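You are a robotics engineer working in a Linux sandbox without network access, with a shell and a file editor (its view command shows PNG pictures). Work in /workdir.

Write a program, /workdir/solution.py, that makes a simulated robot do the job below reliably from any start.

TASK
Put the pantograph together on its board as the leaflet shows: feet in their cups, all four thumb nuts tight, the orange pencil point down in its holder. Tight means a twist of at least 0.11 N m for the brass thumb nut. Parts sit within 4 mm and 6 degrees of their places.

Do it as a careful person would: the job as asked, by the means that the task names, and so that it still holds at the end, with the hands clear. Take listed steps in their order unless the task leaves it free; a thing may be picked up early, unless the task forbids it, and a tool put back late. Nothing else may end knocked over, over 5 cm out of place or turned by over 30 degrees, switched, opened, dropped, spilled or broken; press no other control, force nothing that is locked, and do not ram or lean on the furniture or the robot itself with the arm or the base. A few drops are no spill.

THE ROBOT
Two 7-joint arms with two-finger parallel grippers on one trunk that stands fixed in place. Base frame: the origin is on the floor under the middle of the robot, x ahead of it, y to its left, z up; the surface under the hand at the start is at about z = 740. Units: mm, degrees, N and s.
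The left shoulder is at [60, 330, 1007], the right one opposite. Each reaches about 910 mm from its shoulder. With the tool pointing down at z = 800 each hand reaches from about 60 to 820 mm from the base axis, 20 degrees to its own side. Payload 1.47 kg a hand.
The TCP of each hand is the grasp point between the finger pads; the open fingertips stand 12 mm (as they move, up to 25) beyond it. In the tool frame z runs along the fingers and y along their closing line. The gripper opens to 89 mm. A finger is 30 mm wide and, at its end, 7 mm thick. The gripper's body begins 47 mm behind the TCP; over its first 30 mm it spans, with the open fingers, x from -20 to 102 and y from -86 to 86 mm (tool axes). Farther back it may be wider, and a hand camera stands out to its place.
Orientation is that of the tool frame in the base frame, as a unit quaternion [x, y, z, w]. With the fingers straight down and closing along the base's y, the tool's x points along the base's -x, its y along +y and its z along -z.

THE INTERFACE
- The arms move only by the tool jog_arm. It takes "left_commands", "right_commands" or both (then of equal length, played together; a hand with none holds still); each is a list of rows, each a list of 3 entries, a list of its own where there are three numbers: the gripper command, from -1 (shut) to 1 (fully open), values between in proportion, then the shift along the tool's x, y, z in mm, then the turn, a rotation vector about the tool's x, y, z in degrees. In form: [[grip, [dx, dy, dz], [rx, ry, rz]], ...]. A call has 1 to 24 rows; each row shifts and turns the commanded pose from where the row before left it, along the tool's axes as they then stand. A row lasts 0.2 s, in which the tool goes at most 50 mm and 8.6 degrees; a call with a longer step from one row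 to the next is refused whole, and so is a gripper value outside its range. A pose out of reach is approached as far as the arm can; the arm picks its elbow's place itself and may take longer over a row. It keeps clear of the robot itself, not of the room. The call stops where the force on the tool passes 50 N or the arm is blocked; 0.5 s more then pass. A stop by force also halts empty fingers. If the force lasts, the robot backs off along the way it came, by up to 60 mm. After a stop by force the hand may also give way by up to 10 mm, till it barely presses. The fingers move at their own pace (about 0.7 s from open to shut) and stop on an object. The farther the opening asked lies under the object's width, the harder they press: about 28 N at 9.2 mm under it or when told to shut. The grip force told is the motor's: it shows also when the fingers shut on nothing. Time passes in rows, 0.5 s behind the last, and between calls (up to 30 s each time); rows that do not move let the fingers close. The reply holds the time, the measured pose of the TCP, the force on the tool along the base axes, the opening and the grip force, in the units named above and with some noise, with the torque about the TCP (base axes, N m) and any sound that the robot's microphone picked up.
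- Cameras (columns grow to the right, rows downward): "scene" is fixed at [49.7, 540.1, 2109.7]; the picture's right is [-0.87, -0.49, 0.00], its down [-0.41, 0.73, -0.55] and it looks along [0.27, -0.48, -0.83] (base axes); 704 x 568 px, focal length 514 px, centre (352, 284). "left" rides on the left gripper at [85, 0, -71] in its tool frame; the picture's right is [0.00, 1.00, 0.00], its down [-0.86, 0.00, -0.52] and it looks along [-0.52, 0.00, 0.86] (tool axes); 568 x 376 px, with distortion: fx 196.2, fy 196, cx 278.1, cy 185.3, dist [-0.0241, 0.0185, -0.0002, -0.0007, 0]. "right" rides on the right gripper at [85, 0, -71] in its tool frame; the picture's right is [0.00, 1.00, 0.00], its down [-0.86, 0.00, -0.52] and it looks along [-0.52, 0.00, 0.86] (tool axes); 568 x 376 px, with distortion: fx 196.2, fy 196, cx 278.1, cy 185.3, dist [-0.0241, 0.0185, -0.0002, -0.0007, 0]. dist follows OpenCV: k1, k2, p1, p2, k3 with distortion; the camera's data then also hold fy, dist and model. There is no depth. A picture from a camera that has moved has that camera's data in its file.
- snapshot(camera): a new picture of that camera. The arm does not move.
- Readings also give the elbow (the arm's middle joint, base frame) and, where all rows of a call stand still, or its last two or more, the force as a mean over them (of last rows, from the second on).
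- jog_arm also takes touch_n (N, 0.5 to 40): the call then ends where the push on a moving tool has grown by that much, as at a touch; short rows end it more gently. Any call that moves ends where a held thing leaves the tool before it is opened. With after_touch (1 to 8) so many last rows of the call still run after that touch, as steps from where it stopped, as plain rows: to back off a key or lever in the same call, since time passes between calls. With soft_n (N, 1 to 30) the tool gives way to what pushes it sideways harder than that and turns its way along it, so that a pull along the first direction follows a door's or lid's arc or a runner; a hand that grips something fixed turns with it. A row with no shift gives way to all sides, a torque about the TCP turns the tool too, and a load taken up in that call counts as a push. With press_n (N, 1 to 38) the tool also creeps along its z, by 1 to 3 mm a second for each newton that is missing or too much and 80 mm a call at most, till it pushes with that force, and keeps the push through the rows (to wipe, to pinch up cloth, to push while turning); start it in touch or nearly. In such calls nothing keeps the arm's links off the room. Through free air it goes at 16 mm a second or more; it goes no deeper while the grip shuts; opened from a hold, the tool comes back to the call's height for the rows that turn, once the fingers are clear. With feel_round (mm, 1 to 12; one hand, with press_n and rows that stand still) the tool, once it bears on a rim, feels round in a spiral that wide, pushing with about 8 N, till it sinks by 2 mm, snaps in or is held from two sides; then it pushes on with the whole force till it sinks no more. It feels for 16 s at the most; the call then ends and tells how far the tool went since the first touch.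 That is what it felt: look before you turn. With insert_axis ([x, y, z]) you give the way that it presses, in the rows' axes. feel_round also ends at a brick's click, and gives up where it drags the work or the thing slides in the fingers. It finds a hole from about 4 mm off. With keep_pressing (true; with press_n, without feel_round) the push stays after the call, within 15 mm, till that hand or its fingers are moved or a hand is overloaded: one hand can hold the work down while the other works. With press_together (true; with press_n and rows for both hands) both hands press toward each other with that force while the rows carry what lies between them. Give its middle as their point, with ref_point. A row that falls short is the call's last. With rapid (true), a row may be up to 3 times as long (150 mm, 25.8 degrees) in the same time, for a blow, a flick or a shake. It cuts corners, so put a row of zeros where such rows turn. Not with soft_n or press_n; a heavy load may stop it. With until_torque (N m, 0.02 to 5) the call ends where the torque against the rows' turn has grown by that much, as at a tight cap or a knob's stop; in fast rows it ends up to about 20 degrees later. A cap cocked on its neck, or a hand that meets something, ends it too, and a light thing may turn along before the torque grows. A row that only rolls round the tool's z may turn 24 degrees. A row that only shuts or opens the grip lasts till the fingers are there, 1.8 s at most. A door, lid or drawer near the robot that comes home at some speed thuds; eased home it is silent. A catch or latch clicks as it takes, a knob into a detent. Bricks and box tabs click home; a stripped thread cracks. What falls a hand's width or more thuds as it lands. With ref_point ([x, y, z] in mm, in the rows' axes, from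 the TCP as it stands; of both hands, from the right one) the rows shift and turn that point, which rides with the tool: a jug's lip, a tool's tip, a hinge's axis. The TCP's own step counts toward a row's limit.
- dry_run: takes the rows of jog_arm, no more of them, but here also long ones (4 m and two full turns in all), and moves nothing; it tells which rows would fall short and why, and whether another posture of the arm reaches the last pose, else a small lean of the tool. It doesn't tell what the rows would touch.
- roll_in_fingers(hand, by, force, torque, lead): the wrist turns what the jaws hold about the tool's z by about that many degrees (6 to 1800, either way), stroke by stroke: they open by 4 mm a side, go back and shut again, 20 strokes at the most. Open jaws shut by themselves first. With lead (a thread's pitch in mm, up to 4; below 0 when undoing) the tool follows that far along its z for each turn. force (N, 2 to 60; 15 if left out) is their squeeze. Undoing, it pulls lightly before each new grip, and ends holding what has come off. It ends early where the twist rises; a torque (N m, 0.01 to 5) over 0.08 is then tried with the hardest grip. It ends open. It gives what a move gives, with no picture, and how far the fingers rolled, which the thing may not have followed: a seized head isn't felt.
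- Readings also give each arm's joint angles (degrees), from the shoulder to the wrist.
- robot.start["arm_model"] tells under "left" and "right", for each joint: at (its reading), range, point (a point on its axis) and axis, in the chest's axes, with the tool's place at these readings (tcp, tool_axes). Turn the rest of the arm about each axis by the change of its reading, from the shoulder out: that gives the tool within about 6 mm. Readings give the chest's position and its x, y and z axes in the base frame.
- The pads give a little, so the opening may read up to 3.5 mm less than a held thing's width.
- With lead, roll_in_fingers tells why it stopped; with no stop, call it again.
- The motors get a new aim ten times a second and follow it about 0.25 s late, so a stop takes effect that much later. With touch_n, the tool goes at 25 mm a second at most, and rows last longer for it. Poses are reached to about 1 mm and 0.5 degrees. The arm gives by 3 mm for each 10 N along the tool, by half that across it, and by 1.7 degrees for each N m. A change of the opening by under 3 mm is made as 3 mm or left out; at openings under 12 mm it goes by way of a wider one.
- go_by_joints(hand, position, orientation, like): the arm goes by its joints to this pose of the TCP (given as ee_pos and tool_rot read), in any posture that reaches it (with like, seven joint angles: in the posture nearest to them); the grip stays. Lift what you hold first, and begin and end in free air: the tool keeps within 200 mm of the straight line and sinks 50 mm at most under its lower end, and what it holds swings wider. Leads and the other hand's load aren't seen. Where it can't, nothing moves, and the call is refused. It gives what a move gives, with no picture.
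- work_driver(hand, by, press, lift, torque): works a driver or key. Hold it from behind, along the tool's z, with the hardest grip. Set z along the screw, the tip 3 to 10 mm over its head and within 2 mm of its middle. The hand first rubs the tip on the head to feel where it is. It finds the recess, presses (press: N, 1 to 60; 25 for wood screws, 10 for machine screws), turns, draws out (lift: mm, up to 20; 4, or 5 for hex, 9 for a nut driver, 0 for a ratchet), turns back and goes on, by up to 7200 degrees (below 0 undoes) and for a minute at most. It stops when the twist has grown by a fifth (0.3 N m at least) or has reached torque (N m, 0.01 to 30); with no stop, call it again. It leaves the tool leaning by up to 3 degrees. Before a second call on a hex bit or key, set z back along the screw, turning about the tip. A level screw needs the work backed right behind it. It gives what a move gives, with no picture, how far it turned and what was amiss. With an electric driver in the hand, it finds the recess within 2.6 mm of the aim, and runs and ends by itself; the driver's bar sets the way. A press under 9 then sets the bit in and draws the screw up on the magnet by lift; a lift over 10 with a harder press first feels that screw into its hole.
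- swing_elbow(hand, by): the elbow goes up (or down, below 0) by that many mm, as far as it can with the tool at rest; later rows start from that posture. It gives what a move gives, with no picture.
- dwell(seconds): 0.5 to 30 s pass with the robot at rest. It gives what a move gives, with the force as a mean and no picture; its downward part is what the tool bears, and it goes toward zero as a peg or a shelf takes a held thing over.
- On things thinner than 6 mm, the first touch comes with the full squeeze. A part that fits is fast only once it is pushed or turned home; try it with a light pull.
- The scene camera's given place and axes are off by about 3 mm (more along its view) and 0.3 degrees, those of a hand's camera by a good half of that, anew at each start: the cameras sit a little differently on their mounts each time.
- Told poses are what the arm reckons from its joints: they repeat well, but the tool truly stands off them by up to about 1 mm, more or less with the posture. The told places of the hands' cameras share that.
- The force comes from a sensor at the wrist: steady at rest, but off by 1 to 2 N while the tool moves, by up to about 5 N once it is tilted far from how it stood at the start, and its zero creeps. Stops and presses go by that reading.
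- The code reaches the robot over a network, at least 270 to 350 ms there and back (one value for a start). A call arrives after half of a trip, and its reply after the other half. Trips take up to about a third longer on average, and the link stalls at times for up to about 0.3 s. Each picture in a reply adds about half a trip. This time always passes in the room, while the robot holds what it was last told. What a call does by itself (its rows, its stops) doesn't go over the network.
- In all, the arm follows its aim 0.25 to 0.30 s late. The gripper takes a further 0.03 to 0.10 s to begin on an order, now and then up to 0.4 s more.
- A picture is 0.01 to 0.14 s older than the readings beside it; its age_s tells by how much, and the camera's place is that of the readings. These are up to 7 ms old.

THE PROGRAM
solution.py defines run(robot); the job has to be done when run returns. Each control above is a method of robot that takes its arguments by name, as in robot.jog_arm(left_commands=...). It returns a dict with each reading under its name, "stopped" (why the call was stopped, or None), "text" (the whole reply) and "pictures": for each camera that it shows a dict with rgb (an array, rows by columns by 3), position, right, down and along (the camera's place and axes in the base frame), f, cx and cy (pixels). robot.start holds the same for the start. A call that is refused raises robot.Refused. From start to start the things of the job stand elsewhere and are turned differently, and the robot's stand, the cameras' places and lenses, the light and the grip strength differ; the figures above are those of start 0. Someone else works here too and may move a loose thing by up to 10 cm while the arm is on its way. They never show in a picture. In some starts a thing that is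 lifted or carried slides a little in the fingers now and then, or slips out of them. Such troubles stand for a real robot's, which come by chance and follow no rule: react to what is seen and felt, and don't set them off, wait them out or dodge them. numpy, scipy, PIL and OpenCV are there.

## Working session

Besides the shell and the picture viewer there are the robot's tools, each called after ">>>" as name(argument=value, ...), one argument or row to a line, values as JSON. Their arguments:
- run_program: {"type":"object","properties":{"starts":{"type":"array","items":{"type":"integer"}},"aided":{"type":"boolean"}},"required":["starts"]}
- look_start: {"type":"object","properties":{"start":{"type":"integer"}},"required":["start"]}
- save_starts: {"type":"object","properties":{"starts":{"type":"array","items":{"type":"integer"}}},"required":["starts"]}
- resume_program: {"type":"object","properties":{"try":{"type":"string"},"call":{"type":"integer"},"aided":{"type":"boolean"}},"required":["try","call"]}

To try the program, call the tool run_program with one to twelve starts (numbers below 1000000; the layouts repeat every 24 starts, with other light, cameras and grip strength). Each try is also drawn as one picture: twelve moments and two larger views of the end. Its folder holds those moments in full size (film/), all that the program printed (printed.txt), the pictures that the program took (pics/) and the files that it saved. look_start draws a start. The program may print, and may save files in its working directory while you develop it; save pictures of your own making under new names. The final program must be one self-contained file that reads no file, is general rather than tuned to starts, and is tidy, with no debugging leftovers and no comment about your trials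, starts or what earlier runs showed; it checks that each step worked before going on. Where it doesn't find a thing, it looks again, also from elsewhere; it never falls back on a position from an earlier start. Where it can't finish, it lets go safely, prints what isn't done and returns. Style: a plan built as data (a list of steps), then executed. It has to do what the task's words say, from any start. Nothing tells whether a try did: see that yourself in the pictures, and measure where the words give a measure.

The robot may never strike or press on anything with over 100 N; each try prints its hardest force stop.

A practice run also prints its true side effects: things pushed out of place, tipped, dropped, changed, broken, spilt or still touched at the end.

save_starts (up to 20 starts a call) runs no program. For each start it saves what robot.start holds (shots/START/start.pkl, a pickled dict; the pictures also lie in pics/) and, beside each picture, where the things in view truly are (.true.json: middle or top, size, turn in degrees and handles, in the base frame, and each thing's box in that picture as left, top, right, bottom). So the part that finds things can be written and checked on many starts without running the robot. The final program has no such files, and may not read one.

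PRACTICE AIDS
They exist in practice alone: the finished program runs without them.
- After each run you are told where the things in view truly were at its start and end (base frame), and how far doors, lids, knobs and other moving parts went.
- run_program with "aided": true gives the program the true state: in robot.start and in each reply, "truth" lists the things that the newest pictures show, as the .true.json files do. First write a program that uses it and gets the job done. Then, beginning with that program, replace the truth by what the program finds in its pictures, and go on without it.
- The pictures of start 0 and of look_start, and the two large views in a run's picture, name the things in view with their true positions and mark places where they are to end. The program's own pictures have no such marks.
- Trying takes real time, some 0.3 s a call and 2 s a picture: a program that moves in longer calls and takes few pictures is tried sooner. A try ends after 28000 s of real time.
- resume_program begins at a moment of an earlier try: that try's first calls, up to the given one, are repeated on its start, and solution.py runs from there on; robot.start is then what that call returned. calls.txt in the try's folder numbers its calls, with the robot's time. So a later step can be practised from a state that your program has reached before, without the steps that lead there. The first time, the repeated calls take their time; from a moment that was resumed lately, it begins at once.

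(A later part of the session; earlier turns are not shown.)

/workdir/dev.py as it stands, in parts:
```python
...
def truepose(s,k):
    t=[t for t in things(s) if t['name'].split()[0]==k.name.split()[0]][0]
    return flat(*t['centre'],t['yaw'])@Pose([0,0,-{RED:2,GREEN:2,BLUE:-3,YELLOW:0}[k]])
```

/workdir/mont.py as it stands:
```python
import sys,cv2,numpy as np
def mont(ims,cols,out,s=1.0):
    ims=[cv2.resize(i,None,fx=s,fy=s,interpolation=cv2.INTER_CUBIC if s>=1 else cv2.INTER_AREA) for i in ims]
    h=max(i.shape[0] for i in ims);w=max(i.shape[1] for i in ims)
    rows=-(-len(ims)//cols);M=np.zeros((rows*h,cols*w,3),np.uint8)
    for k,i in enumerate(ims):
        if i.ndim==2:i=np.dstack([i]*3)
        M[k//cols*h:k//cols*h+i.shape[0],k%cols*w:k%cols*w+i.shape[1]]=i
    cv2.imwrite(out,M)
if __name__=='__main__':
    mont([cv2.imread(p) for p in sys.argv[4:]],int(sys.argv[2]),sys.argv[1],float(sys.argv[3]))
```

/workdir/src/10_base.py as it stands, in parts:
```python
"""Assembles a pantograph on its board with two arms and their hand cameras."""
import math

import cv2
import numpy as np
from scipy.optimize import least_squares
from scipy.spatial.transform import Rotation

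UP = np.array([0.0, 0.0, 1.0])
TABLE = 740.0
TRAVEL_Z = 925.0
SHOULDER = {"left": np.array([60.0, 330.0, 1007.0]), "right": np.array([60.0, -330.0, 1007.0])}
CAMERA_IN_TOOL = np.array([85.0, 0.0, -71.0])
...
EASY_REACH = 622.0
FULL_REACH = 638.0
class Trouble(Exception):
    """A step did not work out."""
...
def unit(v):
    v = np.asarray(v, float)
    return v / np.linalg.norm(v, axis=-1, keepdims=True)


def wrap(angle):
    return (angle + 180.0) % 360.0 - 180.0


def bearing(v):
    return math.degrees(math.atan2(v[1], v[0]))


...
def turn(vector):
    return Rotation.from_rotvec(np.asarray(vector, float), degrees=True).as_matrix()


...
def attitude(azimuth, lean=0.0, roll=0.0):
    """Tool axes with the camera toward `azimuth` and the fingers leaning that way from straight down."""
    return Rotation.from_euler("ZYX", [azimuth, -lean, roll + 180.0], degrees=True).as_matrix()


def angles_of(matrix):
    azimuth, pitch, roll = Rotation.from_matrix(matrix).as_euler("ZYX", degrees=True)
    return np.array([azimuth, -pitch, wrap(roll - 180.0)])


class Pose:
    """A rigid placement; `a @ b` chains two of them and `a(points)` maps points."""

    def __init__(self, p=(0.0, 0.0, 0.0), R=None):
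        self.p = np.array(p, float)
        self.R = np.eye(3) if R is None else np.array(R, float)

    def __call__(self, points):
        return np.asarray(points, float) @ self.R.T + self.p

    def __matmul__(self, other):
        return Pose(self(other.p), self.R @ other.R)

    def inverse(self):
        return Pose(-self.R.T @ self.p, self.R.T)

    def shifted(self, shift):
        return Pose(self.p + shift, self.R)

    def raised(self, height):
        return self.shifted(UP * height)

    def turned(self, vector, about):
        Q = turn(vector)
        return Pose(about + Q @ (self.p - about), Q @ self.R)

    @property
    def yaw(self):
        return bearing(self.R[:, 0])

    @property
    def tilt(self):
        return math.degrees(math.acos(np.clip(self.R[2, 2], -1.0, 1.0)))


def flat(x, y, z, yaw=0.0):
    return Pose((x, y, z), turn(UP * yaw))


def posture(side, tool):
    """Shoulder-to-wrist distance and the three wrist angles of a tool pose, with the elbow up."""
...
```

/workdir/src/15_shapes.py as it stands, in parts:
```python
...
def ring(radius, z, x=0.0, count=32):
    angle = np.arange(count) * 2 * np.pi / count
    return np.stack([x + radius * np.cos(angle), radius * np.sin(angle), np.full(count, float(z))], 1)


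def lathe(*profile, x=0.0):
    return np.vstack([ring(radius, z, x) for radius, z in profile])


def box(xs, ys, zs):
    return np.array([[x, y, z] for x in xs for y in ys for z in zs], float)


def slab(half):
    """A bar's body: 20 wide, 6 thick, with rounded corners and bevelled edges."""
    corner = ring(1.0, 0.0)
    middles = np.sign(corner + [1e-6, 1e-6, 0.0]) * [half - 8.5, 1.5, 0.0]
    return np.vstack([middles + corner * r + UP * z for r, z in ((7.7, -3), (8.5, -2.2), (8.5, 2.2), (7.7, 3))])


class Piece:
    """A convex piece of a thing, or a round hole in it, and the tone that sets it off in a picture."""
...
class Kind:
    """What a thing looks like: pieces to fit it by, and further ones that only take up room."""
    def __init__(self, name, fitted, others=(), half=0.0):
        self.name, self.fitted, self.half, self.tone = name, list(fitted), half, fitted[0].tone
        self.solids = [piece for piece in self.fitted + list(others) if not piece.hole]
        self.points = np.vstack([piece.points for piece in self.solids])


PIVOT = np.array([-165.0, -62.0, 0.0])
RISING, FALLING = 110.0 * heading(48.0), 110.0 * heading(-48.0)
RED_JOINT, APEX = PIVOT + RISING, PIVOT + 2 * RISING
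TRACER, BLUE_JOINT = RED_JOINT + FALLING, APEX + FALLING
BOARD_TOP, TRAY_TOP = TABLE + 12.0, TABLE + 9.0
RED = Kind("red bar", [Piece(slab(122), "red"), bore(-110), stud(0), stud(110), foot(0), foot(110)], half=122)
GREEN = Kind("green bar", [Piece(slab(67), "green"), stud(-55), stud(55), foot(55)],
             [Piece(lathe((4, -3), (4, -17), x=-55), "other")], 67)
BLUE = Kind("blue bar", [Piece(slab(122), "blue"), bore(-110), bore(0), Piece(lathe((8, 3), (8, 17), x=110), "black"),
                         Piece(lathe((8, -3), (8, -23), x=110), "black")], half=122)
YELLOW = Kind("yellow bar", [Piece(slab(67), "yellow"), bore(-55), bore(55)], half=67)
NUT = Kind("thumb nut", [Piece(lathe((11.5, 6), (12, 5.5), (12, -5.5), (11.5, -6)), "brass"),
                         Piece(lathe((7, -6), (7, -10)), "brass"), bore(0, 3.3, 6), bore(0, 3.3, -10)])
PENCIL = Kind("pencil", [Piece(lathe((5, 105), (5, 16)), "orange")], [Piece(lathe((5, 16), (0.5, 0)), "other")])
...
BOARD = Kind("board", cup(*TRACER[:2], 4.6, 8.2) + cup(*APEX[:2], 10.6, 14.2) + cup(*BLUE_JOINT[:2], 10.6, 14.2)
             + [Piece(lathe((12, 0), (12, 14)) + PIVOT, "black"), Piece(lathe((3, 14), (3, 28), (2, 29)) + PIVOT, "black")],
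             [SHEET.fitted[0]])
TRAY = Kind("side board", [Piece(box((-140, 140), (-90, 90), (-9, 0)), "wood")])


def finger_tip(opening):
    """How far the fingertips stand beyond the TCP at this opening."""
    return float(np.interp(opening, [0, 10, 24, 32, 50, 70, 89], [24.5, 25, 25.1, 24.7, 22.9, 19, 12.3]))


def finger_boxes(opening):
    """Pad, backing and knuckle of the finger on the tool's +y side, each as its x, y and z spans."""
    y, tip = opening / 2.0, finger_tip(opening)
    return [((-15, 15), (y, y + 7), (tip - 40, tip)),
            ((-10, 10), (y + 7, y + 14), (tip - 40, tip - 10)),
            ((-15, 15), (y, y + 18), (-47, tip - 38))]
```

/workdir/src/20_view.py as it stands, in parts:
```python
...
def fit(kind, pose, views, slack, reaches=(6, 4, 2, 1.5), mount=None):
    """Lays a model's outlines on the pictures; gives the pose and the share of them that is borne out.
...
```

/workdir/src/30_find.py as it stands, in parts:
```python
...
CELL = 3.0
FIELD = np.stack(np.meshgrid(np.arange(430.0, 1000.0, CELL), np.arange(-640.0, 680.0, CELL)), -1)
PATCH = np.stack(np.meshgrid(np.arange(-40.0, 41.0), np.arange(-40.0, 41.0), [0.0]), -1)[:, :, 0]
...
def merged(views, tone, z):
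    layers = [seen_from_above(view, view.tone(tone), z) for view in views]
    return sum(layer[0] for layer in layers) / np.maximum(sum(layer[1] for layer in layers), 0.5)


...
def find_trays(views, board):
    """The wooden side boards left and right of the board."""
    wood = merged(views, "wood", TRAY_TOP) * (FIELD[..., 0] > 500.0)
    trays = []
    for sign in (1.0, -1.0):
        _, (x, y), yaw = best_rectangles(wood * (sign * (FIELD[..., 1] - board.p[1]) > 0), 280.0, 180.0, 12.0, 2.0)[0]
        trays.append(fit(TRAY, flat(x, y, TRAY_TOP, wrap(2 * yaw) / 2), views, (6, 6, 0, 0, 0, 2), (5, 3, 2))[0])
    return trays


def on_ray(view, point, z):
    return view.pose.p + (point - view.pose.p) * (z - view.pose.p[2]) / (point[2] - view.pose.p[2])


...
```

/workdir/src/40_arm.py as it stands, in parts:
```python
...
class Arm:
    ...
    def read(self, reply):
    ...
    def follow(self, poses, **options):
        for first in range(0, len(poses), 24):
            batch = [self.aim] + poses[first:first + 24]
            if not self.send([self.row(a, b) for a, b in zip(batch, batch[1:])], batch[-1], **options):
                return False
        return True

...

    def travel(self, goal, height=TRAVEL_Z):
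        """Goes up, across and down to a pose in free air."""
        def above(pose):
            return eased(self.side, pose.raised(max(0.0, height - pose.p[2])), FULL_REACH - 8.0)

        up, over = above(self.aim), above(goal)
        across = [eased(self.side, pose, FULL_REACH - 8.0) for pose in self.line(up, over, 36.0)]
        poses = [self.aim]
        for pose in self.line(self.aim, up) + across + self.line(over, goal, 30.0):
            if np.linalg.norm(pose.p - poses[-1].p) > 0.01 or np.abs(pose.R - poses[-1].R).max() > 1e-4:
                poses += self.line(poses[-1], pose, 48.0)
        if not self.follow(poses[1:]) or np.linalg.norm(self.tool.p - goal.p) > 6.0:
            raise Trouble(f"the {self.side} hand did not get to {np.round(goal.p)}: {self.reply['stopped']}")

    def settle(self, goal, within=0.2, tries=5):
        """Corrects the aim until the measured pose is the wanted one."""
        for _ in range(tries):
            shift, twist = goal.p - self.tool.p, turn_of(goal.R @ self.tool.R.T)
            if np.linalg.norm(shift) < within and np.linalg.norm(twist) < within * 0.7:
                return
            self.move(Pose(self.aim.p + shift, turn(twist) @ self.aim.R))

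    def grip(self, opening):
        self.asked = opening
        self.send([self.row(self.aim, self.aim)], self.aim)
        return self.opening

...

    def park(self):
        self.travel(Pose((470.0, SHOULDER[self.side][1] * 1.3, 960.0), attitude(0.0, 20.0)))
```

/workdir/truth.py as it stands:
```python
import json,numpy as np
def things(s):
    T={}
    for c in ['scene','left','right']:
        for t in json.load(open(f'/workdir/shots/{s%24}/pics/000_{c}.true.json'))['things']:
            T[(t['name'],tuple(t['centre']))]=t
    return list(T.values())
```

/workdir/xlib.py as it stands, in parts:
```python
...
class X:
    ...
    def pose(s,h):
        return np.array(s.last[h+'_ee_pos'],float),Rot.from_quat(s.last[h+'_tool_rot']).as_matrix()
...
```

```bash
cd /workdir; python3 - <<'E'
s=open('src/10_base.py').read()
a=s.index('class Pose:')
s=s[:a]+'''class Pose:
    """A rigid placement, or an array of them; `a @ b` chains two and `a(points)` maps points."""

    def __init__(self, p=(0.0, 0.0, 0.0), R=None):
        self.p = np.array(p, float)
        self.R = np.eye(3) if R is None else np.array(R, float)

    def __call__(self, points):
        return np.asarray(points, float) @ self.R.swapaxes(-1, -2) + (self.p if self.p.ndim == 1 else self.p[..., None, :])

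    def __matmul__(self, other):
        return Pose((self.R @ other.p[..., None])[..., 0] + self.p, self.R @ other.R)

    def __getitem__(self, index):
        return Pose(self.p[index], self.R[index])

    def inverse(self):
        back = self.R.swapaxes(-1, -2)
        return Pose(-(back @ self.p[..., None])[..., 0], back)

    def shifted(self, shift):
        return Pose(self.p + shift, self.R)

    def raised(self, height):
        return self.shifted(UP * height)

    def turned(self, vector, about):
        Q = turn(vector)
        return Pose(about + Q @ (self.p - about), Q @ self.R)

    @property
    def yaw(self):
        return bearing(self.R[:, 0])

    @property
    def tilt(self):
        return math.degrees(math.acos(np.clip(self.R[2, 2], -1.0, 1.0)))


def stack(poses):
    return Pose([pose.p for pose in poses], [pose.R for pose in poses])


def spun(vector):
    return Pose(R=turn(vector))


def flat(x, y, z, yaw=0.0):
    return Pose((x, y, z), turn(UP * yaw))


def dot(a, b):
    return np.sum(a * b, -1)


def posture(side, tool):
    """Shoulder-to-wrist distance and the three wrist angles of tool poses, with the elbow up."""
    axis = tool.R[..., 2]
    flange = tool.p - 247.0 * axis - SHOULDER[side]
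    forearm = unit(flange)
    for _ in range(6):
        offset = unit(forearm - dot(forearm, axis)[..., None] * axis + 1e-6)
        wrist = flange - 76.0 * offset
        span = np.linalg.norm(wrist, axis=-1)
        corner = np.arccos(np.clip((351.2 ** 2 + span ** 2 - 297.7 ** 2) / (702.4 * span), -1.0, 1.0))
        slope = (np.arcsin(wrist[..., 2] / span) - corner - math.radians(12.75))[..., None]
        level = unit(wrist * [1.0, 1.0, 0.0])
        forearm = level * np.cos(slope) + UP * np.sin(slope)
    under = level * np.sin(slope) - UP * np.cos(slope)
    twist = np.degrees(np.arctan2(dot(axis, np.cross(forearm, under)), dot(axis, under)))
    bend = np.degrees(np.arccos(np.clip(dot(forearm, axis), -1.0, 1.0)))
    spin = np.degrees(np.arctan2(-dot(offset, tool.R[..., 1]), dot(offset, tool.R[..., 0])))
    return span, twist, bend, spin


def strain(side, tool):
    """0 for an easy tool pose, growing toward the arm's limits, infinite beyond them."""
    span, twist, bend, spin = posture(side, tool)
    possible = (260.0 < span) & (span < FULL_REACH) & (abs(twist) < 95.0) & (15.0 < bend) & (bend < 150.0) & (abs(spin) < 150.0)
    excess = np.maximum(0.0, [(span - 600.0) / 15.0, (25.0 - bend) / 6.0, (abs(spin) - 110.0) / 30.0, (abs(twist) - 65.0) / 20.0])
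    return np.where(possible, np.sum(excess ** 2, 0), np.inf)


def eased(side, tool, limit=EASY_REACH):
    """The pose, drawn in or set more upright as far as the arm needs to keep clear of its limits."""
    inward = unit((SHOULDER[side] - tool.p) * [1.0, 1.0, 0.0])
    for _ in range(100):
        span, twist, bend, _ = posture(side, tool)
        if bend < 15.0 or abs(twist) > 95.0:
            tool = Pose(tool.p, attitude(*(angles_of(tool.R) * [1.0, 0.95, 0.95])))
        elif span > limit:
            tool = tool.shifted(inward * 4.0)
        else:
            break
    return tool
'''
s=s.replace("from scipy.optimize import least_squares\n","").replace("import math\n","import copy\nimport functools\nimport itertools\nimport math\n").replace("TRAVEL_Z = 925.0\n","")
open('src/10_base.py','w').write(s)

s=open('src/15_shapes.py').read()
a=s.index('TRAY = Kind'); b=s.index('def finger_tip')
s=s[:a]+'''PLANK = Piece(box((-140, 140), (-90, 90), (-9, 0)), "wood")
STAND_TRAY = Kind("side board", [PLANK], [Piece(box((-11, 11), (49, 71), (0, 42)), "wood")])
RACK_TRAY = Kind("side board", [PLANK],
                 [Piece(box((x - 5, x + 5), (y - 17, y + 17), (0, 21)), "wood") for x, y in ((-72, 60), (72, 60), (-38, 0), (38, 0))]
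                 + [Piece(lathe((3, 0), (3, 7)) + [x, -60, 0], "other") for x in (-90, -30, 30, 90)])


class Thing:
    """A thing of the job and where it was last seen."""

    def __init__(self, kind, pose=None):
        self.kind, self.pose = kind, pose


'''+s[b:]
s+='''

def hand_boxes(opening):
    """The whole hand as boxes in the tool frame: first the six of the fingers, then the rest."""
    y, tip = opening / 2.0, finger_tip(opening)
    one_side = finger_boxes(opening) + [((-9, 9), (y, min(y + 51, 89)), (-90, tip - 54))]
    return [(xs, (sign * ys[0], sign * ys[1])[::sign], zs) for xs, ys, zs in one_side for sign in (1, -1)] + [
        ((-24, 24), (-53, 53), (-80, -45)), ((-38, 38), (-53, 53), (-150, -80)), ((-45, 45), (-45, 57), (-290, -150)),
        ((-55, -20), (-18, 18), (-120, -78)), ((70, 113), (-22, 22), (-102, -62)), ((38, 88), (-10, 10), (-128, -88))]


def skin(spans, spacing):
    """Points all over the faces of a box."""
    points = box(*(np.linspace(low, high, math.ceil((high - low) / spacing) + 1) for low, high in spans))
    return points[np.any(np.isclose(points, np.min(spans, 1)) | np.isclose(points, np.max(spans, 1)), 1)]


@functools.lru_cache(None)
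def hand_points(opening):
    """Points on the fingers, and points on the rest of the hand."""
    boxes = hand_boxes(opening)
    return np.vstack([skin(spans, 6.0) for spans in boxes[:6]]), np.vstack([skin(spans, 15.0) for spans in boxes[6:]])


def inside(points, boxes, margin):
    """For each set of points, whether any of them lies in one of the boxes."""
    hit = np.zeros(points.shape[:-2], bool)
    for spans in np.array(boxes, float):
        hit |= np.all((points > spans[:, 0] - margin) & (points < spans[:, 1] + margin), -1).any(-1)
    return hit
'''
s=s.replace('''        self.points = np.vstack([piece.points for piece in self.solids])
''','''        self.points = np.vstack([skin(np.stack([piece.points.min(0), piece.points.max(0)], 1), 12.0) for piece in self.solids])
''')
# move skin up
a=s.index('def skin'); b=s.index('@functools.lru_cache(None)\ndef hand_points'); sk=s[a:b]; s=s[:a]+s[b:]; s=s.replace('def slab',sk+'def slab')
open('src/15_shapes.py','w').write(s)

s=open('src/30_find.py').read()
s=s.replace("    for sign in (1.0, -1.0):\n","    for kind, sign in ((STAND_TRAY, 1.0), (RACK_TRAY, -1.0)):\n")
s=s.replace("trays.append(fit(TRAY, flat(x, y, TRAY_TOP, wrap(2 * yaw) / 2), views, (6, 6, 0, 0, 0, 2), (5, 3, 2))[0])","trays.append(Thing(kind, fit(kind, flat(x, y, TRAY_TOP, wrap(2 * yaw) / 2), views, (6, 6, 0, 0, 0, 2), (5, 3, 2))[0]))")
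s=s.replace('''def on_ray''','''def find_leaflet(views, board):
    """The heights of the leaflet, which leans back behind the board, over the field."""
    local = abs(board.inverse()(np.dstack([FIELD, np.zeros(FIELD.shape[:2])])))
    beyond = ((local[..., 0] > 205.0) | (local[..., 1] > 140.0)) & (FIELD[..., 0] > board.p[0] + 100.0)
    paper = cv2.morphologyEx(((merged(views, "white", TABLE) > 0.5) & beyond).astype(np.uint8), cv2.MORPH_OPEN, np.ones((5, 5)))
    behind = np.cumsum(np.maximum.accumulate(paper, 1), 1) * CELL
    return (TABLE + np.minimum(3.0 * behind, 270.0)).astype(np.float32)


def on_ray''')
s=s.replace("np.arange(430.0, 1000.0, CELL)","np.arange(430.0, 1030.0, CELL)")
open('src/30_find.py','w').write(s)
E
cat > src/35_plan.py <<'E'


# ---------------------------------------------------------------- choosing grips

class Relief:
    """The heights of everything on the table, as they are and grown sideways by three margins."""

    ORIGIN, STEP = FIELD[0, 0], 1.5

    def __init__(self, things, backdrop):
        self.top = cv2.resize(backdrop, None, fx=CELL / self.STEP, fy=CELL / self.STEP)
        solids = [thing.pose(piece.points) for thing in things for piece in thing.kind.solids]
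        for points in sorted(solids, key=lambda points: points[:, 2].max()):
            hull = cv2.convexHull(np.round((points[:, :2] - self.ORIGIN) / self.STEP * 8).astype(np.int32))
            cv2.fillConvexPoly(self.top, hull, float(points[:, 2].max()), shift=3)
        self.tight, self.easy, self.wide = (
            cv2.dilate(self.top, cv2.getStructuringElement(cv2.MORPH_ELLIPSE, (size, size))) for size in (3, 9, 21))

    def height(self, points, layer):
        cells = np.rint((points[..., :2] - self.ORIGIN) / self.STEP).astype(int)
        return layer[np.clip(cells[..., 1], 0, layer.shape[0] - 1), np.clip(cells[..., 0], 0, layer.shape[1] - 1)]

    def gap(self, poses, points, layer):
        """For each pose, how far the lowest of the points it carries stands above that layer."""
        gaps = [np.zeros(0)]
        for first in range(0, len(poses.p), 400):
            placed = poses[first:first + 400](points)
            gaps.append(np.min(placed[..., 2] - self.height(placed, layer), -1))
        return np.concatenate(gaps)

    def cost(self, side, tools, opening):
        """How awkward it is for a hand to come down to each of these poses; infinite where it cannot."""
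        cost = strain(side, tools) + 0.3 * strain(side, tools.raised(35.0))
        fingers, rest = hand_points(round(opening))
        for points, layer, need, price in ((fingers, self.tight, 1.2, np.inf), (rest, self.easy, 5.0, np.inf),
                                           (fingers, self.easy, 1.2, 2.0), (rest, self.wide, 12.0, 1.5)):
            left = np.isfinite(cost)
            cost[left] += np.where(self.gap(tools[left], points, layer) < need, price, 0.0)
        return cost


class Grips:
    """The ways of holding a kind of thing, as tool poses in the thing's frame, and the thing's symmetries."""

    def __init__(self, kind, ways, twins, play):
        tools, widths, prices = zip(*ways)
        tools, widths = stack(tools), np.array(widths, float)
        fits = ~inside(tools.inverse()(kind.points), hand_boxes(widths.max() + play)[6:], 3.0)
        self.tools, self.widths, self.prices = tools[fits], widths[fits], np.array(prices)[fits]
        self.twins, self.play = stack([spun(UP * angle) for angle in twins]), play

    def costs(self, relief, side, pose, among=None):
        """For each grip, its least cost on a thing lying so, and the twin pose of the thing that gives it."""
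        twins = pose @ self.twins
        cost = np.full((len(twins.p), len(self.widths)), np.inf)
        for width in np.unique(self.widths):
            chosen = (self.widths == width) & (True if among is None else among)
            tools = twins[:, None] @ self.tools[chosen]
            part = np.full(tools.p.shape[:2], np.inf)
            from_above = tools.R[..., 2, 2] < -0.3
            part[from_above] = relief.cost(side, tools[from_above], width + self.play) + 1.5 * (1.0 + tools.R[from_above][:, 2, 2])
            cost[:, chosen] = part
        return cost.min(0), twins[cost.argmin(0)]


def pinch(point, R, across, deep):
    """The tool pose that has a point that far across its pads and that far behind the fingertips."""
    return Pose(point - R @ [across, 0.0, finger_tip(22.0) - deep], R)


def bar_grips(kind, best_place, bulges):
    ways = []
    for place, way, lean in itertools.product(np.arange(24.0 - kind.half, kind.half - 23.0, 8.0), (0, 180), range(-20, 56, 5)):
        R, slant = attitude(way, lean), math.radians(abs(lean))
        for roll, width, depth in ((0, 20, 9), (0, 20, 5), (0, 20, 1.5), (180, 20, 9), (180, 20, 2), (90, 6, 6), (-90, 6, 6)):
            covered = min(30.0, (depth + 2.0) * 2.0 / max(math.sin(2.0 * slant), 0.01))
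            if covered > 12.0 and all(abs(place - x) > 30.0 for x in bulges) and (roll == 0 or lean % 10 == 0):
                tip = np.array([place, 0.0, 15.0 * math.sin(slant) - depth])
                price = ((place - best_place) / 55.0) ** 2 + (30.0 - covered) / 12.0 + (2.0 if depth < 3 else 0.0) + ((lean - 15) / 35.0) ** 2
                ways.append((spun([roll, 0, 0]) @ pinch(tip, R, 0.0, 0.0), width, price))
    return Grips(kind, ways, (0, 180) if kind is YELLOW else (0,), 14.0)


def pencil_grips():
    ways = [(pinch(UP * height, attitude(0, lean), 0.0, deep), 10, (lean / 50.0) ** 2 + (12.0 - deep) / 4.0 + (92.0 - height) / 30.0)
            for height, lean, deep in itertools.product((92, 75, 60), range(-110, 111, 10), (12, 7, 3))]
    ways += [(pinch(UP * 88.0, attitude(0, lean), side * 11.0, 3.0), 10, 3.0) for lean in range(-70, 71, 10) for side in (1, -1)]
    return Grips(PENCIL, ways, range(0, 360, 15), 14.0)


def nut_grips():
    ways = []
    for lean, across, deep in itertools.product(range(-180, 180, 10), (-11, -8, -4, 0, 4, 8, 11), (2, 4.5, 7, 10)):
        tool = pinch(np.zeros(3), attitude(0, lean), across, deep)
        line = tool.inverse()(np.linspace(-5.5, 5.5, 12)[:, None] * UP)
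        covered = np.mean((abs(line[:, 0]) < 14.0) & (line[:, 2] < finger_tip(24.0) - 1.0))
        if covered > 0.55:
            ways.append((tool, 24, 5.0 * (1.0 - covered) + (across / 12.0) ** 2 + 2.0 / deep))
    return Grips(NUT, ways, range(0, 360, 15), 10.0)


GRIPS = {RED: bar_grips(RED, 0.0, (0, 110)), GREEN: bar_grips(GREEN, 0.0, (55,)), BLUE: bar_grips(BLUE, -45.0, (110,)),
         YELLOW: bar_grips(YELLOW, 0.0, ()), PENCIL: pencil_grips(), NUT: nut_grips()}
E
cat >> dev.py <<'E'
def truescene(s):
    T=things(s); D={}
    for t in T: D.setdefault(t['name'].split()[0],[]).append(t)
    b=D['pantograph'][0] if D['pantograph'][0]['name'].endswith('board') else D['pantograph'][1]
    S=dict(board=Thing(BOARD,flat(*b['centre'][:2],752,b['yaw'])))
    for k in (RED,GREEN,BLUE,YELLOW):
        p=truepose(s,k); t=D[k.name.split()[0]][0]
        if t['tilt']>60: p=Pose(np.array(t['centre'])+[0,3,0],p.R)@spun([-t['tilt'],0,0])
        elif t['tilt']>2: p=p@spun([0,(1 if k is GREEN else -1)*t['tilt'],0])
        S[k.name.split()[0]]=Thing(k,p)
    j=D.get('jumbo',[dict(centre=[704,325,801],yaw=-101)])[0]; S['pencil']=Thing(PENCIL,Pose([*j['centre'][:2],749]))
    S['lt']=Thing(STAND_TRAY,flat(*j['centre'][:2],749,j['yaw']+90)@Pose([0,-60,0]))
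    u=D.get('upper',[None])[0]; S['rt']=Thing(RACK_TRAY,flat(*u['centre'][:2],749,u['yaw']+90) if u else Pose([*S['yellow'].pose.p[:2],749],S['yellow'].pose.R))
    for i,t in enumerate(D['brass']):
        loc=S['rt'].pose.inverse()(t['centre']); out=S['rt'].pose.R@([np.sign(loc[0]),0,0] if abs(loc[0])-140>abs(loc[1])-90 else [0,np.sign(loc[1]),0])
        S[f'n{i}']=Thing(NUT,Pose(t['centre'],turn(np.cross(UP,out)*t['tilt']))@Pose([0,0,2]))
    return S
def between(a,b,z): return flat(*((a+b)/2)[:2],z,bearing(b-a))
E
cat > t10.py <<'E'
from dev import *
print({k.name:len(g.widths) for k,g in GRIPS.items()},[len(x) for x in hand_points(34)])
back=np.full(FIELD.shape[:2],TABLE,np.float32)
for s in range(24):
    S=truescene(s); B=S['board'].pose; P=B(APEX+2*FALLING); o=f'{s:2d}'; t0=time.time()
    tg=dict(red=between(B(PIVOT),B(APEX),769),green=between(B(TRACER),B(BLUE_JOINT),769),blue=between(B(APEX),P,775),yellow=between(B(TRACER),B(RED_JOINT),775),pencil=Pose(P))
    for n,t in tg.items():
        th=S[n]; G=GRIPS[th.kind]; rel=Relief([x for x in S.values() if x is not th],back); best=(np.inf,)
        for side in SHOULDER:
            c1,p1=G.costs(rel,side,th.pose); c2,p2=G.costs(rel,side,t,np.isfinite(c1)); c=c1+c2+G.prices; i=c.argmin()
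            if c[i]<best[0]: best=(c[i],side,i,(p2[i]@G.tools[i]))
        if len(best)>1: o+=f' |{n[0]} {best[1][0]} {best[0]:.1f} s{G.tools.p[best[2]][0]:.0f} {angles_of(best[3].R)[:2].round().astype(int)}'
        else: o+=f' |{n[0]} NONE'
        th.pose=t
    print(o,f'{time.time()-t0:.1f}s')
E
time python3 t10.py
```

```text
Traceback (most recent call last):
  File "/workdir/t10.py", line 1, in <module>
    from dev import *
  File "/workdir/dev.py", line 2, in <module>
    exec(''.join(open(f).read() for f in sorted(glob.glob('/workdir/src/[0-4]*.py'))))
    ~~~~^^^^^^^^^^^^^^^^^^^^^^^^^^^^^^^^^^^^^^^^^^^^^^^^^^^^^^^^^^^^^^^^^^^^^^^^^^^^^^
  File "<string>", line 797, in <module>
  File "<string>", line 851, in Arm
NameError: name 'TRAVEL_Z' is not defined

real	0m1.086s
user	0m1.058s
sys	0m0.086s
```

```bash
cd /workdir; python3 - <<'E'
s=open('src/40_arm.py').read()
a=s.index('    def travel'); b=s.index('    def settle')
s=s[:a]+'''    def travel(self, goal, relief, load=()):
        """Goes up, across and down to a pose, as low as the hand and the points it carries allow."""
        points = np.vstack([*hand_points(round(self.opening)), *load])
        height = min(self.aim.p[2], goal.p[2])
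        for _ in range(8):
            up, over = (pose.raised(max(0.0, height - pose.p[2])) for pose in (self.aim, goal))
            across = [eased(self.side, pose, FULL_REACH) for pose in [up] + self.line(up, over, 30.0)]
            lack = 12.0 - relief.gap(stack(across), points, relief.wide).min()
            if lack < 0.0 or height > 1000.0:
                break
            height += lack + 3.0
        poses = [self.aim]
        for pose in self.line(self.aim, across[0], 20.0) + across + self.line(across[-1], goal, 20.0):
            if np.linalg.norm(pose.p - poses[-1].p) > 0.01 or np.abs(pose.R - poses[-1].R).max() > 1e-4:
                poses += self.line(poses[-1], pose, 48.0)
        if not self.follow(poses[1:]) or np.linalg.norm(self.tool.p - goal.p) > 6.0:
            raise Trouble(f"the {self.side} hand did not get to {np.round(goal.p)}: {self.reply['stopped']}")

'''+s[b:]
a=s.index('    def park')
s=s[:a].rstrip()+'\n'
open('src/40_arm.py','w').write(s)
E
time python3 t10.py
```

```text
{'red bar': 2039, 'green bar': 1222, 'blue bar': 3125, 'yellow bar': 1496, 'pencil': 237, 'thumb nut': 992} [652, 1044]
 0 |r l 0.4 s-38 [-43  10] |g l 0.1 s-7 [-43  10] |b NONE |y r 7.5 s-22 [41 25] |p l 0.1 s-2 [-30  10] 0.6s
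 1 |r NONE |g l 2.3 s22 [135 -20] |b r 0.1 s-46 [39 10] |y r 0.1 s-7 [39 10] |p l 0.1 s-2 [-75  10] 0.8s
 2 |r l 0.4 s-38 [-47  10] |g l 0.1 s-7 [-47  10] |b NONE |y r 1.9 s-17 [37 15] |p l 0.1 s-2 [-30  10] 0.7s
 3 |r l 0.4 s-38 [-43  10] |g l 0.1 s-7 [-43  10] |b NONE |y r 4.1 s-20 [41 20] |p l 0.3 s-2 [-30  10] 0.6s
 4 |r l 0.7 s-38 [-44  10] |g l 0.1 s-7 [-44  10] |b NONE |y r 0.2 s9 [40 10] |p l 0.3 s-4 [-75  20] 0.6s
 5 |r l 0.4 s-38 [-40  10] |g NONE |b NONE |y r 2.6 s-20 [44 20] |p l 0.1 s-2 [-45  10] 0.6s
 6 |r l 0.4 s-38 [-44  10] |g l 0.1 s-7 [-44  10] |b NONE |y r 4.8 s16 [40 25] |p l 0.1 s-2 [-75  10] 0.6s
 7 |r l 0.4 s-38 [-39  10] |g NONE |b r 0.4 s-31 [45 25] |y r 0.7 s-12 [45 20] |p l 0.1 s-2 [-75  10] 0.9s
 8 |r l 0.4 s-38 [-40  10] |g NONE |b NONE |y r 0.9 s11 [44 15] |p l 0.3 s-4 [-75  20] 0.6s
 9 |r NONE |g l 0.1 s3 [-126    5] |b l 3.6 s52 [-42  15] |y l 11.0 s31 [-42  45] |p l -0.0 s0 [-75   0] 0.9s
10 |r l 0.4 s-38 [-45  10] |g l 2.5 s-19 [-45   0] |b NONE |y r 2.7 s14 [39 20] |p l 0.1 s-2 [-45  10] 0.6s
11 |r l 0.4 s-38 [52 10] |g NONE |b NONE |y r 0.1 s-7 [-44  10] |p l 4.3 s-8 [-30  40] 0.5s
12 |r l 0.4 s-38 [-42  10] |g NONE |b NONE |y r 0.1 s-9 [42 15] |p l 0.1 s-2 [-75  10] 0.7s
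13 |r l 0.4 s-38 [-46  10] |g l 0.1 s-9 [-46  15] |b NONE |y r 0.1 s-7 [38 10] |p l 0.3 s-4 [-45  20] 0.6s
14 |r l 0.4 s-38 [-45  10] |g l 3.5 s-21 [-45 -15] |b NONE |y r 0.1 s-7 [39 10] |p l 0.1 s-2 [-75  10] 0.7s
15 |r l 0.6 s34 [-34  10] |g l 0.1 s-7 [-34  10] |b NONE |y r 0.1 s-7 [50 10] |p l 0.1 s-2 [-75  10] 0.7s
16 |r l 0.4 s-38 [-46  10] |g l 0.1 s-7 [-46  10] |b NONE |y r 6.2 s-22 [38 25] |p l 0.1 s-2 [-75  10] 0.7s
17 |r l 0.4 s-38 [-43  10] |g l 0.1 s-7 [-43  10] |b NONE |y r 0.1 s-7 [41 10] |p l 0.1 s-2 [-75  10] 0.7s
18 |r l 0.4 s-38 [49 10] |g l 0.1 s-9 [49 15] |b l 2.8 s-87 [-47  30] |y r 0.1 s-7 [-47  10] |p l 1.3 s-8 [-45  40] 0.7s
19 |r NONE |g l 0.5 s17 [44 10] |b r 0.1 s-46 [128  10] |y NONE |p l -0.0 s0 [-75   0] 0.7s
20 |r l 0.4 s-38 [-39  10] |g l 0.1 s-5 [-39   5] |b NONE |y r 0.3 s-17 [45 15] |p l 0.2 s-2 [-30  10] 0.6s
21 |r l 0.4 s-38 [48 10] |g NONE |b r 1.9 s-48 [-48  15] |y r 0.1 s-7 [-48  10] |p NONE 0.6s
22 |r l 0.4 s-38 [-36  10] |g NONE |b NONE |y r 0.1 s-1 [48 15] |p l 0.1 s-2 [-75  10] 0.7s
23 |r l 0.4 s-38 [-42  10] |g l 0.1 s-7 [-42  10] |b NONE |y r 0.1 s-9 [42 15] |p l -0.0 s0 [-75   0] 0.8s
real	0m17.027s
user	0m16.515s
sys	0m0.599s
```

```bash
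cd /workdir; python3 - <<'E'
import pickle,numpy as np
for s in (0,5,9):
    d=pickle.load(open(f'shots/{s}/start.pkl','rb'))
    if s==0:
      for side in('left','right'):
        m=d['arm_model'][side]
        print(side,m if not isinstance(m,dict) else {k:v for k,v in m.items() if k!='joints'})
        for j in m['joints']: print('  ',j)
    print(d['left_joint angles'],d['right_joint angles'],d['left_ee_pos'],d['right_ee_pos'],d['chest position'])
E
```

```text
left {'at': [60.91, -21.92, -21.94, 118.57, -8.09, 81.99, -138.51], 'range': [[-175.0, 175.0], [-116.0, 118.0], [-175.0, 175.0], [-3.0, 181.0], [-175.0, 175.0], [-95.0, 178.0], [-175.0, 175.0]], 'point': [[60.0, 330.0, 0.0], [60.0, 330.0, 0.0], [6.8, 425.6, 271.8], [45.9, 395.7, 290.0], [315.0, 171.8, 318.2], [315.0, 171.8, 318.2], [371.8, 121.3, 221.2]], 'axis': [[0.0, 0.0, -1.0], [0.8739, 0.4861, 0.0], [0.1815, -0.3263, -0.9277], [0.642, 0.7539, -0.1395], [-0.741, 0.6569, 0.1395], [0.6633, 0.7483, -0.0001], [0.0002, -0.0001, 1.0]], 'slides': [False, False, False, False, False, False, False], 'tcp': [371.8, 121.4, 71.4], 'tool_axes': [[-1.0, 0.0011, 0.0002], [0.0011, 1.0, 0.0001], [-0.0002, 0.0001, -1.0]]}Traceback (most recent call last):
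  File "<stdin>", line 8, in <module>
KeyError: 'joints'
```

```bash
cd /workdir; python3 - <<'E'
s=open('src/15_shapes.py').read()
s=s.replace('''        self.points = np.vstack([skin(''','''        self.corners = np.vstack([piece.points for piece in self.solids])
        self.points = np.vstack([skin(''')
open('src/15_shapes.py','w').write(s)
s=open('src/10_base.py').read()
s=s.replace("(abs(spin) < 150.0)","(abs(spin) < 155.0)")
open('src/10_base.py','w').write(s)
E
cat > src/35_plan.py <<'E'


# ---------------------------------------------------------------- choosing grips

def disc(size):
    return cv2.getStructuringElement(cv2.MORPH_ELLIPSE, (size, size))


class Relief:
    """The heights of everything on the table: as they are, grown sideways by three margins, and shrunk."""

    ORIGIN, STEP = FIELD[0, 0], 1.5

    def __init__(self, things, backdrop):
        self.top = cv2.resize(backdrop, None, fx=CELL / self.STEP, fy=CELL / self.STEP)
        solids = [thing.pose(piece.points) for thing in things for piece in thing.kind.solids]
        for points in sorted(solids, key=lambda points: points[:, 2].max()):
            self.fill(self.top, points, points[:, 2].max())
        self.tight, self.easy, self.wide = (cv2.dilate(self.top, disc(size)) for size in (3, 9, 21))
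        table = np.zeros_like(self.top)
        for points in [np.vstack([thing.pose(thing.kind.corners) for thing in things if thing.kind in FURNITURE])] if things else ():
            self.fill(table, points, 1.0)
        self.firm = cv2.erode(self.top * table, disc(17))

    def fill(self, layer, points, value):
        hull = cv2.convexHull(np.round((points[:, :2] - self.ORIGIN) / self.STEP * 8).astype(np.int32))
        cv2.fillConvexPoly(layer, hull, float(value), shift=3)

    def height(self, points, layer):
        cells = np.rint((points[..., :2] - self.ORIGIN) / self.STEP).astype(int)
        return layer[np.clip(cells[..., 1], 0, layer.shape[0] - 1), np.clip(cells[..., 0], 0, layer.shape[1] - 1)]

    def gap(self, poses, points, layer):
        """For each pose, how far the lowest of the points it carries stands above that layer."""
        gaps = [np.zeros(0)]
        for first in range(0, len(poses.p), 200):
            placed = poses[first:first + 200](points)
            gaps.append(np.min(placed[..., 2] - self.height(placed, layer), -1))
        return np.concatenate(gaps)

    def crowding(self, tools, opening):
        """How tight it is for a hand to come down to each of these poses; infinite where it cannot."""
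        cost = np.zeros(len(tools.p))
        fingers, rest = hand_points(round(opening))
        for points, layer, need, price in ((fingers, self.tight, 1.2, np.inf), (rest, self.easy, 4.0, np.inf),
                                           (fingers, self.easy, 1.2, 2.0), (rest, self.wide, 12.0, 1.5)):
            left = np.isfinite(cost)
            cost[left] += np.where(self.gap(tools[left], points, layer) < need, price, 0.0)
        return cost


def awkwardness(side, tools, openings, relief=None):
    """The cost of working at each of these tool poses; without a relief, that of the reach alone."""
    cost = np.where(tools.R[..., 2, 2] < -0.3, 1.5 * (1.0 + tools.R[..., 2, 2]), np.inf)
    for lift, share in ((0.0, 1.0), (35.0, 0.3)):
        left = np.isfinite(cost)
        cost[left] += share * strain(side, tools[left].raised(lift))
    for opening in np.unique(openings) if relief else ():
        left = np.isfinite(cost) & (openings == opening)
        cost[left] += relief.crowding(tools[left], opening)
    return cost


class Grips:
    """The ways of holding a kind of thing, as tool poses in its frame, and of putting it down for a new grip.

    `twins` are the turns about its z that leave it looking the same. Each of `rests` holds the turn
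    in which it is let go, the turn in which it then comes to lie, and a price.
    """

    def __init__(self, kind, ways, twins, play, rests):
        tools, widths, prices = zip(*ways)
        tools, widths = stack(tools), np.array(widths, float)
        fits = ~inside(tools.inverse()(kind.points), hand_boxes(widths.max() + play)[6:], 3.0)
        self.tools, self.widths, self.prices = tools[fits], widths[fits], np.array(prices)[fits]
        self.family = np.unique(np.round(self.tools.R.reshape(-1, 9), 2) + 0.0, axis=0, return_inverse=True)[1].ravel()
        self.kind, self.openings, self.rests = kind, self.widths + play, rests
        self.twins = stack([spun(UP * angle) for angle in twins])

    def costs(self, side, pose, relief, among=slice(None)):
        """For each grip its least cost on the thing lying so, and the tool pose that gives it."""
        tools = (pose @ self.twins)[:, None] @ self.tools[among]
        cost = awkwardness(side, tools, self.openings[among], relief)
        best = cost.argmin(0), np.arange(cost.shape[1])
        return cost[best], tools[best]

    def shortlist(self, cost):
        """The cheapest possible grip of each slant."""
        order = np.argsort(cost)[:np.isfinite(cost).sum()]
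        return order[np.unique(self.family[order], return_index=True)[1]]

    def lying(self, places, vector):
        """The thing turned so and resting on each of these places."""
        R = turn(vector)
        middle = R @ (self.kind.corners.max(0) + self.kind.corners.min(0)) / 2.0
        return places @ Pose((-middle[0], -middle[1], -(self.kind.corners @ R[2]).min()), R)

    def free_places(self, relief, vector):
        """Level places with room for the thing to lie in that turn, and a price for being near an edge."""
        spots = np.array(list(itertools.product(np.arange(540.0, 860.0, 20.0), np.arange(-420.0, 481.0, 20.0), [0.0])))
        spots[:, 2] = relief.height(spots, relief.wide)
        spots = spots[spots[:, 2] < BOARD_TOP + 0.5]
        yaws = stack([spun(UP * yaw) for yaw in range(0, 360, 20)])
        places = Pose(np.repeat(spots, len(yaws.p), 0), np.tile(yaws.R, (len(spots), 1, 1)))
        body = self.lying(Pose(), vector)(self.kind.corners[::4])
        footing = body[body[:, 2] < 2.0]
        places = places[np.all(relief.height(places(footing), relief.firm) > places.p[:, 2:] - 0.5, 1)]
        places = places[relief.gap(places, self.lying(Pose(), vector)(self.kind.points) * [1, 1, 0], relief.wide) > -0.5]
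        around = ring(26.0, 0.0, count=8)[:, None] + footing[::8]
        return places, 2.0 * np.mean(abs(relief.height(places(around.reshape(-1, 3)), relief.top) - places.p[:, 2:]) > 0.5, 1)

    def cheapest(self, costs, poses, relief):
        """For each pose of the thing: the least cost with one of the grips priced in `costs`, its hand and its number."""
        best = np.full(len(poses.p), np.inf), np.full(len(poses.p), "right"), np.zeros(len(poses.p), int)
        for side, cost in costs.items():
            some = self.shortlist(cost)
            if len(some):
                total = cost[some] + awkwardness(side, poses[:, None] @ self.tools[some], self.openings[some], relief)
                better = total.min(1) < best[0]
                for old, new in zip(best, (total.min(1), np.full(len(better), side), some[total.argmin(1)])):
                    old[better] = new[better]
        return best

    def relay(self, relief, picks, wanted):
        """The best place to put the thing down on the way: cost, hand, grip and the pose to let go in."""
        best = (np.inf, None, None, None)
        for released, settled, price in self.rests:
            if price >= best[0]:
                continue
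            tools = self.lying(Pose(), released) @ self.tools
            clear = tools(box((-15, 15), (0,), (finger_tip(22.0),)))[..., 2].min(1) > 1.3
            puts = {side: np.where(clear & (tools.R[:, 2, 2] < -0.3), cost + self.prices, np.inf) for side, cost in picks.items()}
            if not any(np.isfinite(cost).any() for cost in puts.values()):
                continue
            tools = self.lying(Pose(), settled) @ self.tools
            clear = tools(box((-15, 15), (0,), (finger_tip(22.0),)))[..., 2].min(1) > 1.3
            takes = {side: np.where(clear, cost, np.inf) for side, cost in wanted.items()}
            places, total = self.free_places(relief, settled)
            edges = total + np.linalg.norm(places.p - [640.0, 0.0, TABLE], axis=1) / 300.0
            for keep, detail in ((1500, None), (60, relief)):
                chosen = np.argsort(total if detail else edges)[:keep]
                places, edges = places[chosen], edges[chosen]
                first, sides, grips = self.cheapest(puts, self.lying(places, released), detail)
                twins = self.twins[::max(1, len(self.twins.p) // 4)]
                second = np.min([self.cheapest(takes, self.lying(places, settled) @ twins[k], detail)[0] for k in range(len(twins.p))], 0)
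                total = price + edges + first + np.minimum(second, 60.0)
            if len(total) and total.min() < best[0]:
                k = total.argmin()
                best = (total[k], str(sides[k]), grips[k], self.lying(places[k], released))
        return best


def pinch(point, R, across, deep):
    """The tool pose that has a point that far across its pads and that far behind the fingertips."""
    return Pose(point - R @ [across, 0.0, finger_tip(22.0) - deep], R)


def bar_grips(kind, best_place, bulges, pitch=0.0):
    ways = []
    for place, way, lean in itertools.product(np.arange(24.0 - kind.half, kind.half - 23.0, 8.0), (0, 180), range(-20, 56, 5)):
        R, slant = attitude(way, lean), math.radians(abs(lean))
        for roll, width, depth in ((0, 20, 9), (0, 20, 5), (0, 20, 1.5), (180, 20, 9), (180, 20, 2), (90, 6, 6), (-90, 6, 6)):
            covered = min(30.0, (depth + 2.0) * 2.0 / max(math.sin(2.0 * slant), 0.01))
            if covered > (6.0 if kind is YELLOW else 12.0) and all(abs(place - x) > 30.0 for x in bulges) and (roll == 0 or lean % 10 == 0):
                tip = np.array([place, 0.0, 15.0 * math.sin(slant) - depth])
                price = ((place - best_place) / 55.0) ** 2 + (30.0 - covered) / 12.0 + 2.0 * (depth < 3) + ((lean - 15) / 35.0) ** 2
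                ways.append((spun([roll, 0, 0]) @ pinch(tip, R, 0.0, 0.0), width, price))
    upright = (0.0, pitch, 0.0)
    rests = [(upright, upright, 0.0)] + [((roll, pitch, 0.0), upright, abs(roll) / 3.0) for roll in (18, -18, 24, -24)]
    rests += [((roll * 1.25, 0.0, 0.0), (roll, 0.0, 0.0), 10.0) for roll in (100, -100)]
    return Grips(kind, ways, (0, 180) if kind is YELLOW else (0,), 14.0, rests)


def pencil_grips():
    ways = [(pinch(UP * height, attitude(0, lean), 0.0, deep), 10, (lean / 50.0) ** 2 + 1.0 + (92.0 - height) / 30.0 - deep / 12.0)
            for height, lean, deep in itertools.product((92, 75, 60), range(-110, 111, 10), (12, 7, 3))]
    ways += [(pinch(UP * height, attitude(0, lean), -math.copysign(across, lean), 2.5), 10, 3.0 + (lean / 50.0) ** 2)
             for height, lean, across in itertools.product((88, 70), range(-70, 71, 10), (8.0, 12.0))]
    return Grips(PENCIL, ways, range(0, 360, 15), 14.0, [((0, way, 0), (0, way, 0), 0.0) for way in (90, -90)])


def nut_grips():
    ways = []
    for lean, across, deep in itertools.product(range(-180, 180, 5), (-11, -8, -4, 0, 4, 8, 11), (2, 4.5, 7, 10)):
        tool = pinch(np.zeros(3), attitude(0, lean), across, deep)
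        line = tool.inverse()(np.linspace(-5.5, 5.5, 12)[:, None] * UP)
        covered = np.mean((abs(line[:, 0]) < 14.0) & (line[:, 2] < finger_tip(24.0) - 1.0))
        if covered > 0.55:
            ways.append((tool, 24, 5.0 * (1.0 - covered) + (across / 12.0) ** 2 + 2.0 / deep))
    rests = [((0, tilt, 0), (0, 0, 0), (tilt / 10.0) ** 2) for tilt in (0, 10, -10, 20, -20)]
    rests += [((0, tilt * 1.1, 0), (0, tilt, 0), 10.0) for tilt in (90, -90)]
    return Grips(NUT, ways, range(0, 360, 15), 10.0, rests)


GRIPS = {RED: bar_grips(RED, 0.0, (0, 110)), GREEN: bar_grips(GREEN, 0.0, (55,)), BLUE: bar_grips(BLUE, -45.0, (110,), -4.9),
         YELLOW: bar_grips(YELLOW, 0.0, ()), PENCIL: pencil_grips(), NUT: nut_grips()}
E
sed -i 's/^class Thing:/FURNITURE = (BOARD, STAND_TRAY, RACK_TRAY)\n\n\nclass Thing:/' src/15_shapes.py
cat > t10.py <<'E'
from dev import *
back=np.full(FIELD.shape[:2],TABLE,np.float32)
for s in (range(24) if len(sys.argv)<2 else map(int,sys.argv[1:])):
    S=truescene(s); B=S['board'].pose; P=B(APEX+2*FALLING); o=f'{s:2d}'; t0=time.time()
    tg=dict(red=between(B(PIVOT),B(APEX),769),green=between(B(TRACER),B(BLUE_JOINT),769),blue=between(B(APEX),P,775),yellow=between(B(TRACER),B(RED_JOINT),775),pencil=Pose(P))
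    for n,t in tg.items():
        th=S[n]; G=GRIPS[th.kind]; rel=Relief([x for x in S.values() if x is not th],back)
        picks={side:G.costs(side,th.pose,rel)[0] for side in SHOULDER}; wanted={side:G.costs(side,t,rel)[0]+G.prices for side in SHOULDER}
        c,side=min(((picks[side]+wanted[side]).min(),side) for side in SHOULDER)
        if c>5:
            r=G.relay(rel,picks,wanted); o+=f' |{n[0]} {c:.1f} (best {min(w.min() for w in wanted.values()):.1f}) relay {r[0]:.1f}'
            if r[1]: o+=f' {r[1][0]} {r[3].p.round().astype(int)} {r[3].yaw:.0f} t{r[3].tilt:.0f}'
        th.pose=t
    print(o,f'{time.time()-t0:.1f}s',flush=True)
E
time timeout 570 python3 t10.py
```

```text
 0 |b inf (best 1.8) relay 64.4 l [700 480 763] -20 t5 |y 5.7 (best 0.0) relay 4.3 r [640  20 755] 80 t0 1.7s
 1 |r inf (best 0.4) relay 0.9 l [640   0 769] 60 t0 1.6s
 2 |b inf (best 0.3) relay 4.5 r [700 -40 766] 140 t5 1.3s
 3 |b inf (best 0.8) relay 77.6 r [739  79 767] -41 t19 1.3s
 4 |b inf (best 0.1) relay 1.3 r [680 -80 766] 140 t5 1.3s
 5 |g 7.5 (best 0.0) relay 0.2 l [640   0 769] -100 t0 |b inf (best 1.1) relay 23.3 r [700  -1 767] 141 t19 1.6s
 6 |b inf (best 0.4) relay 70.9 l [641   2 768] -20 t125 1.5s
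 7 |g inf (best 0.0) relay 0.3 l [600   0 769] 60 t0 1.8s
 8 |g inf (best 0.0) relay 0.3 l [660  20 769] -120 t0 |b 10.0 (best 0.4) relay 4.4 r [700 -40 766] 140 t5 1.4s
 9 |r inf (best 1.9) relay 3.1 l [580 140 769] -100 t0 |y 9.1 (best 0.0) relay 4.4 r [600  20 755] 180 t0 2.1s
10 |b inf (best 0.4) relay 15.5 l [680 420 763] -40 t5 1.5s
11 |g inf (best 0.0) relay 0.2 l [640   0 769] 60 t0 |b inf (best 0.0) relay 2.6 r [660   0 766] -120 t5 1.3s
12 |b inf (best 0.1) relay 1.7 r [680 -40 766] 140 t5 1.7s
13 1.2s
14 |b 14.1 (best 0.1) relay 2.7 r [640 -40 766] 140 t5 1.7s
15 1.5s
16 |b inf (best 1.0) relay 11.3 l [700 440 763] -20 t5 |y 5.2 (best 0.0) relay 7.4 r [720 -20 755] 20 t0 2.5s
17 |b 13.5 (best 0.0) relay 0.6 r [640 -80 766] -40 t5 1.5s
18 1.1s
19 |r inf (best 0.5) relay 1.1 l [660  20 769] -80 t0 |y inf (best 0.2) relay 6.2 r [580 -80 755] 120 t0 2.4s
20 |b inf (best 0.3) relay 8.4 r [700 -41 767] 141 t19 1.4s
21 |g inf (best 0.0) relay 0.6 l [560 -40 769] 40 t0 |p inf (best 0.6) relay inf 1.4s
22 |g inf (best 0.0) relay 0.2 l [640   0 769] 60 t0 1.9s
23 |b inf (best 0.0) relay 0.4 r [640   0 766] -40 t5 1.8s
real	0m40.706s
user	0m37.826s
sys	0m0.288s
```

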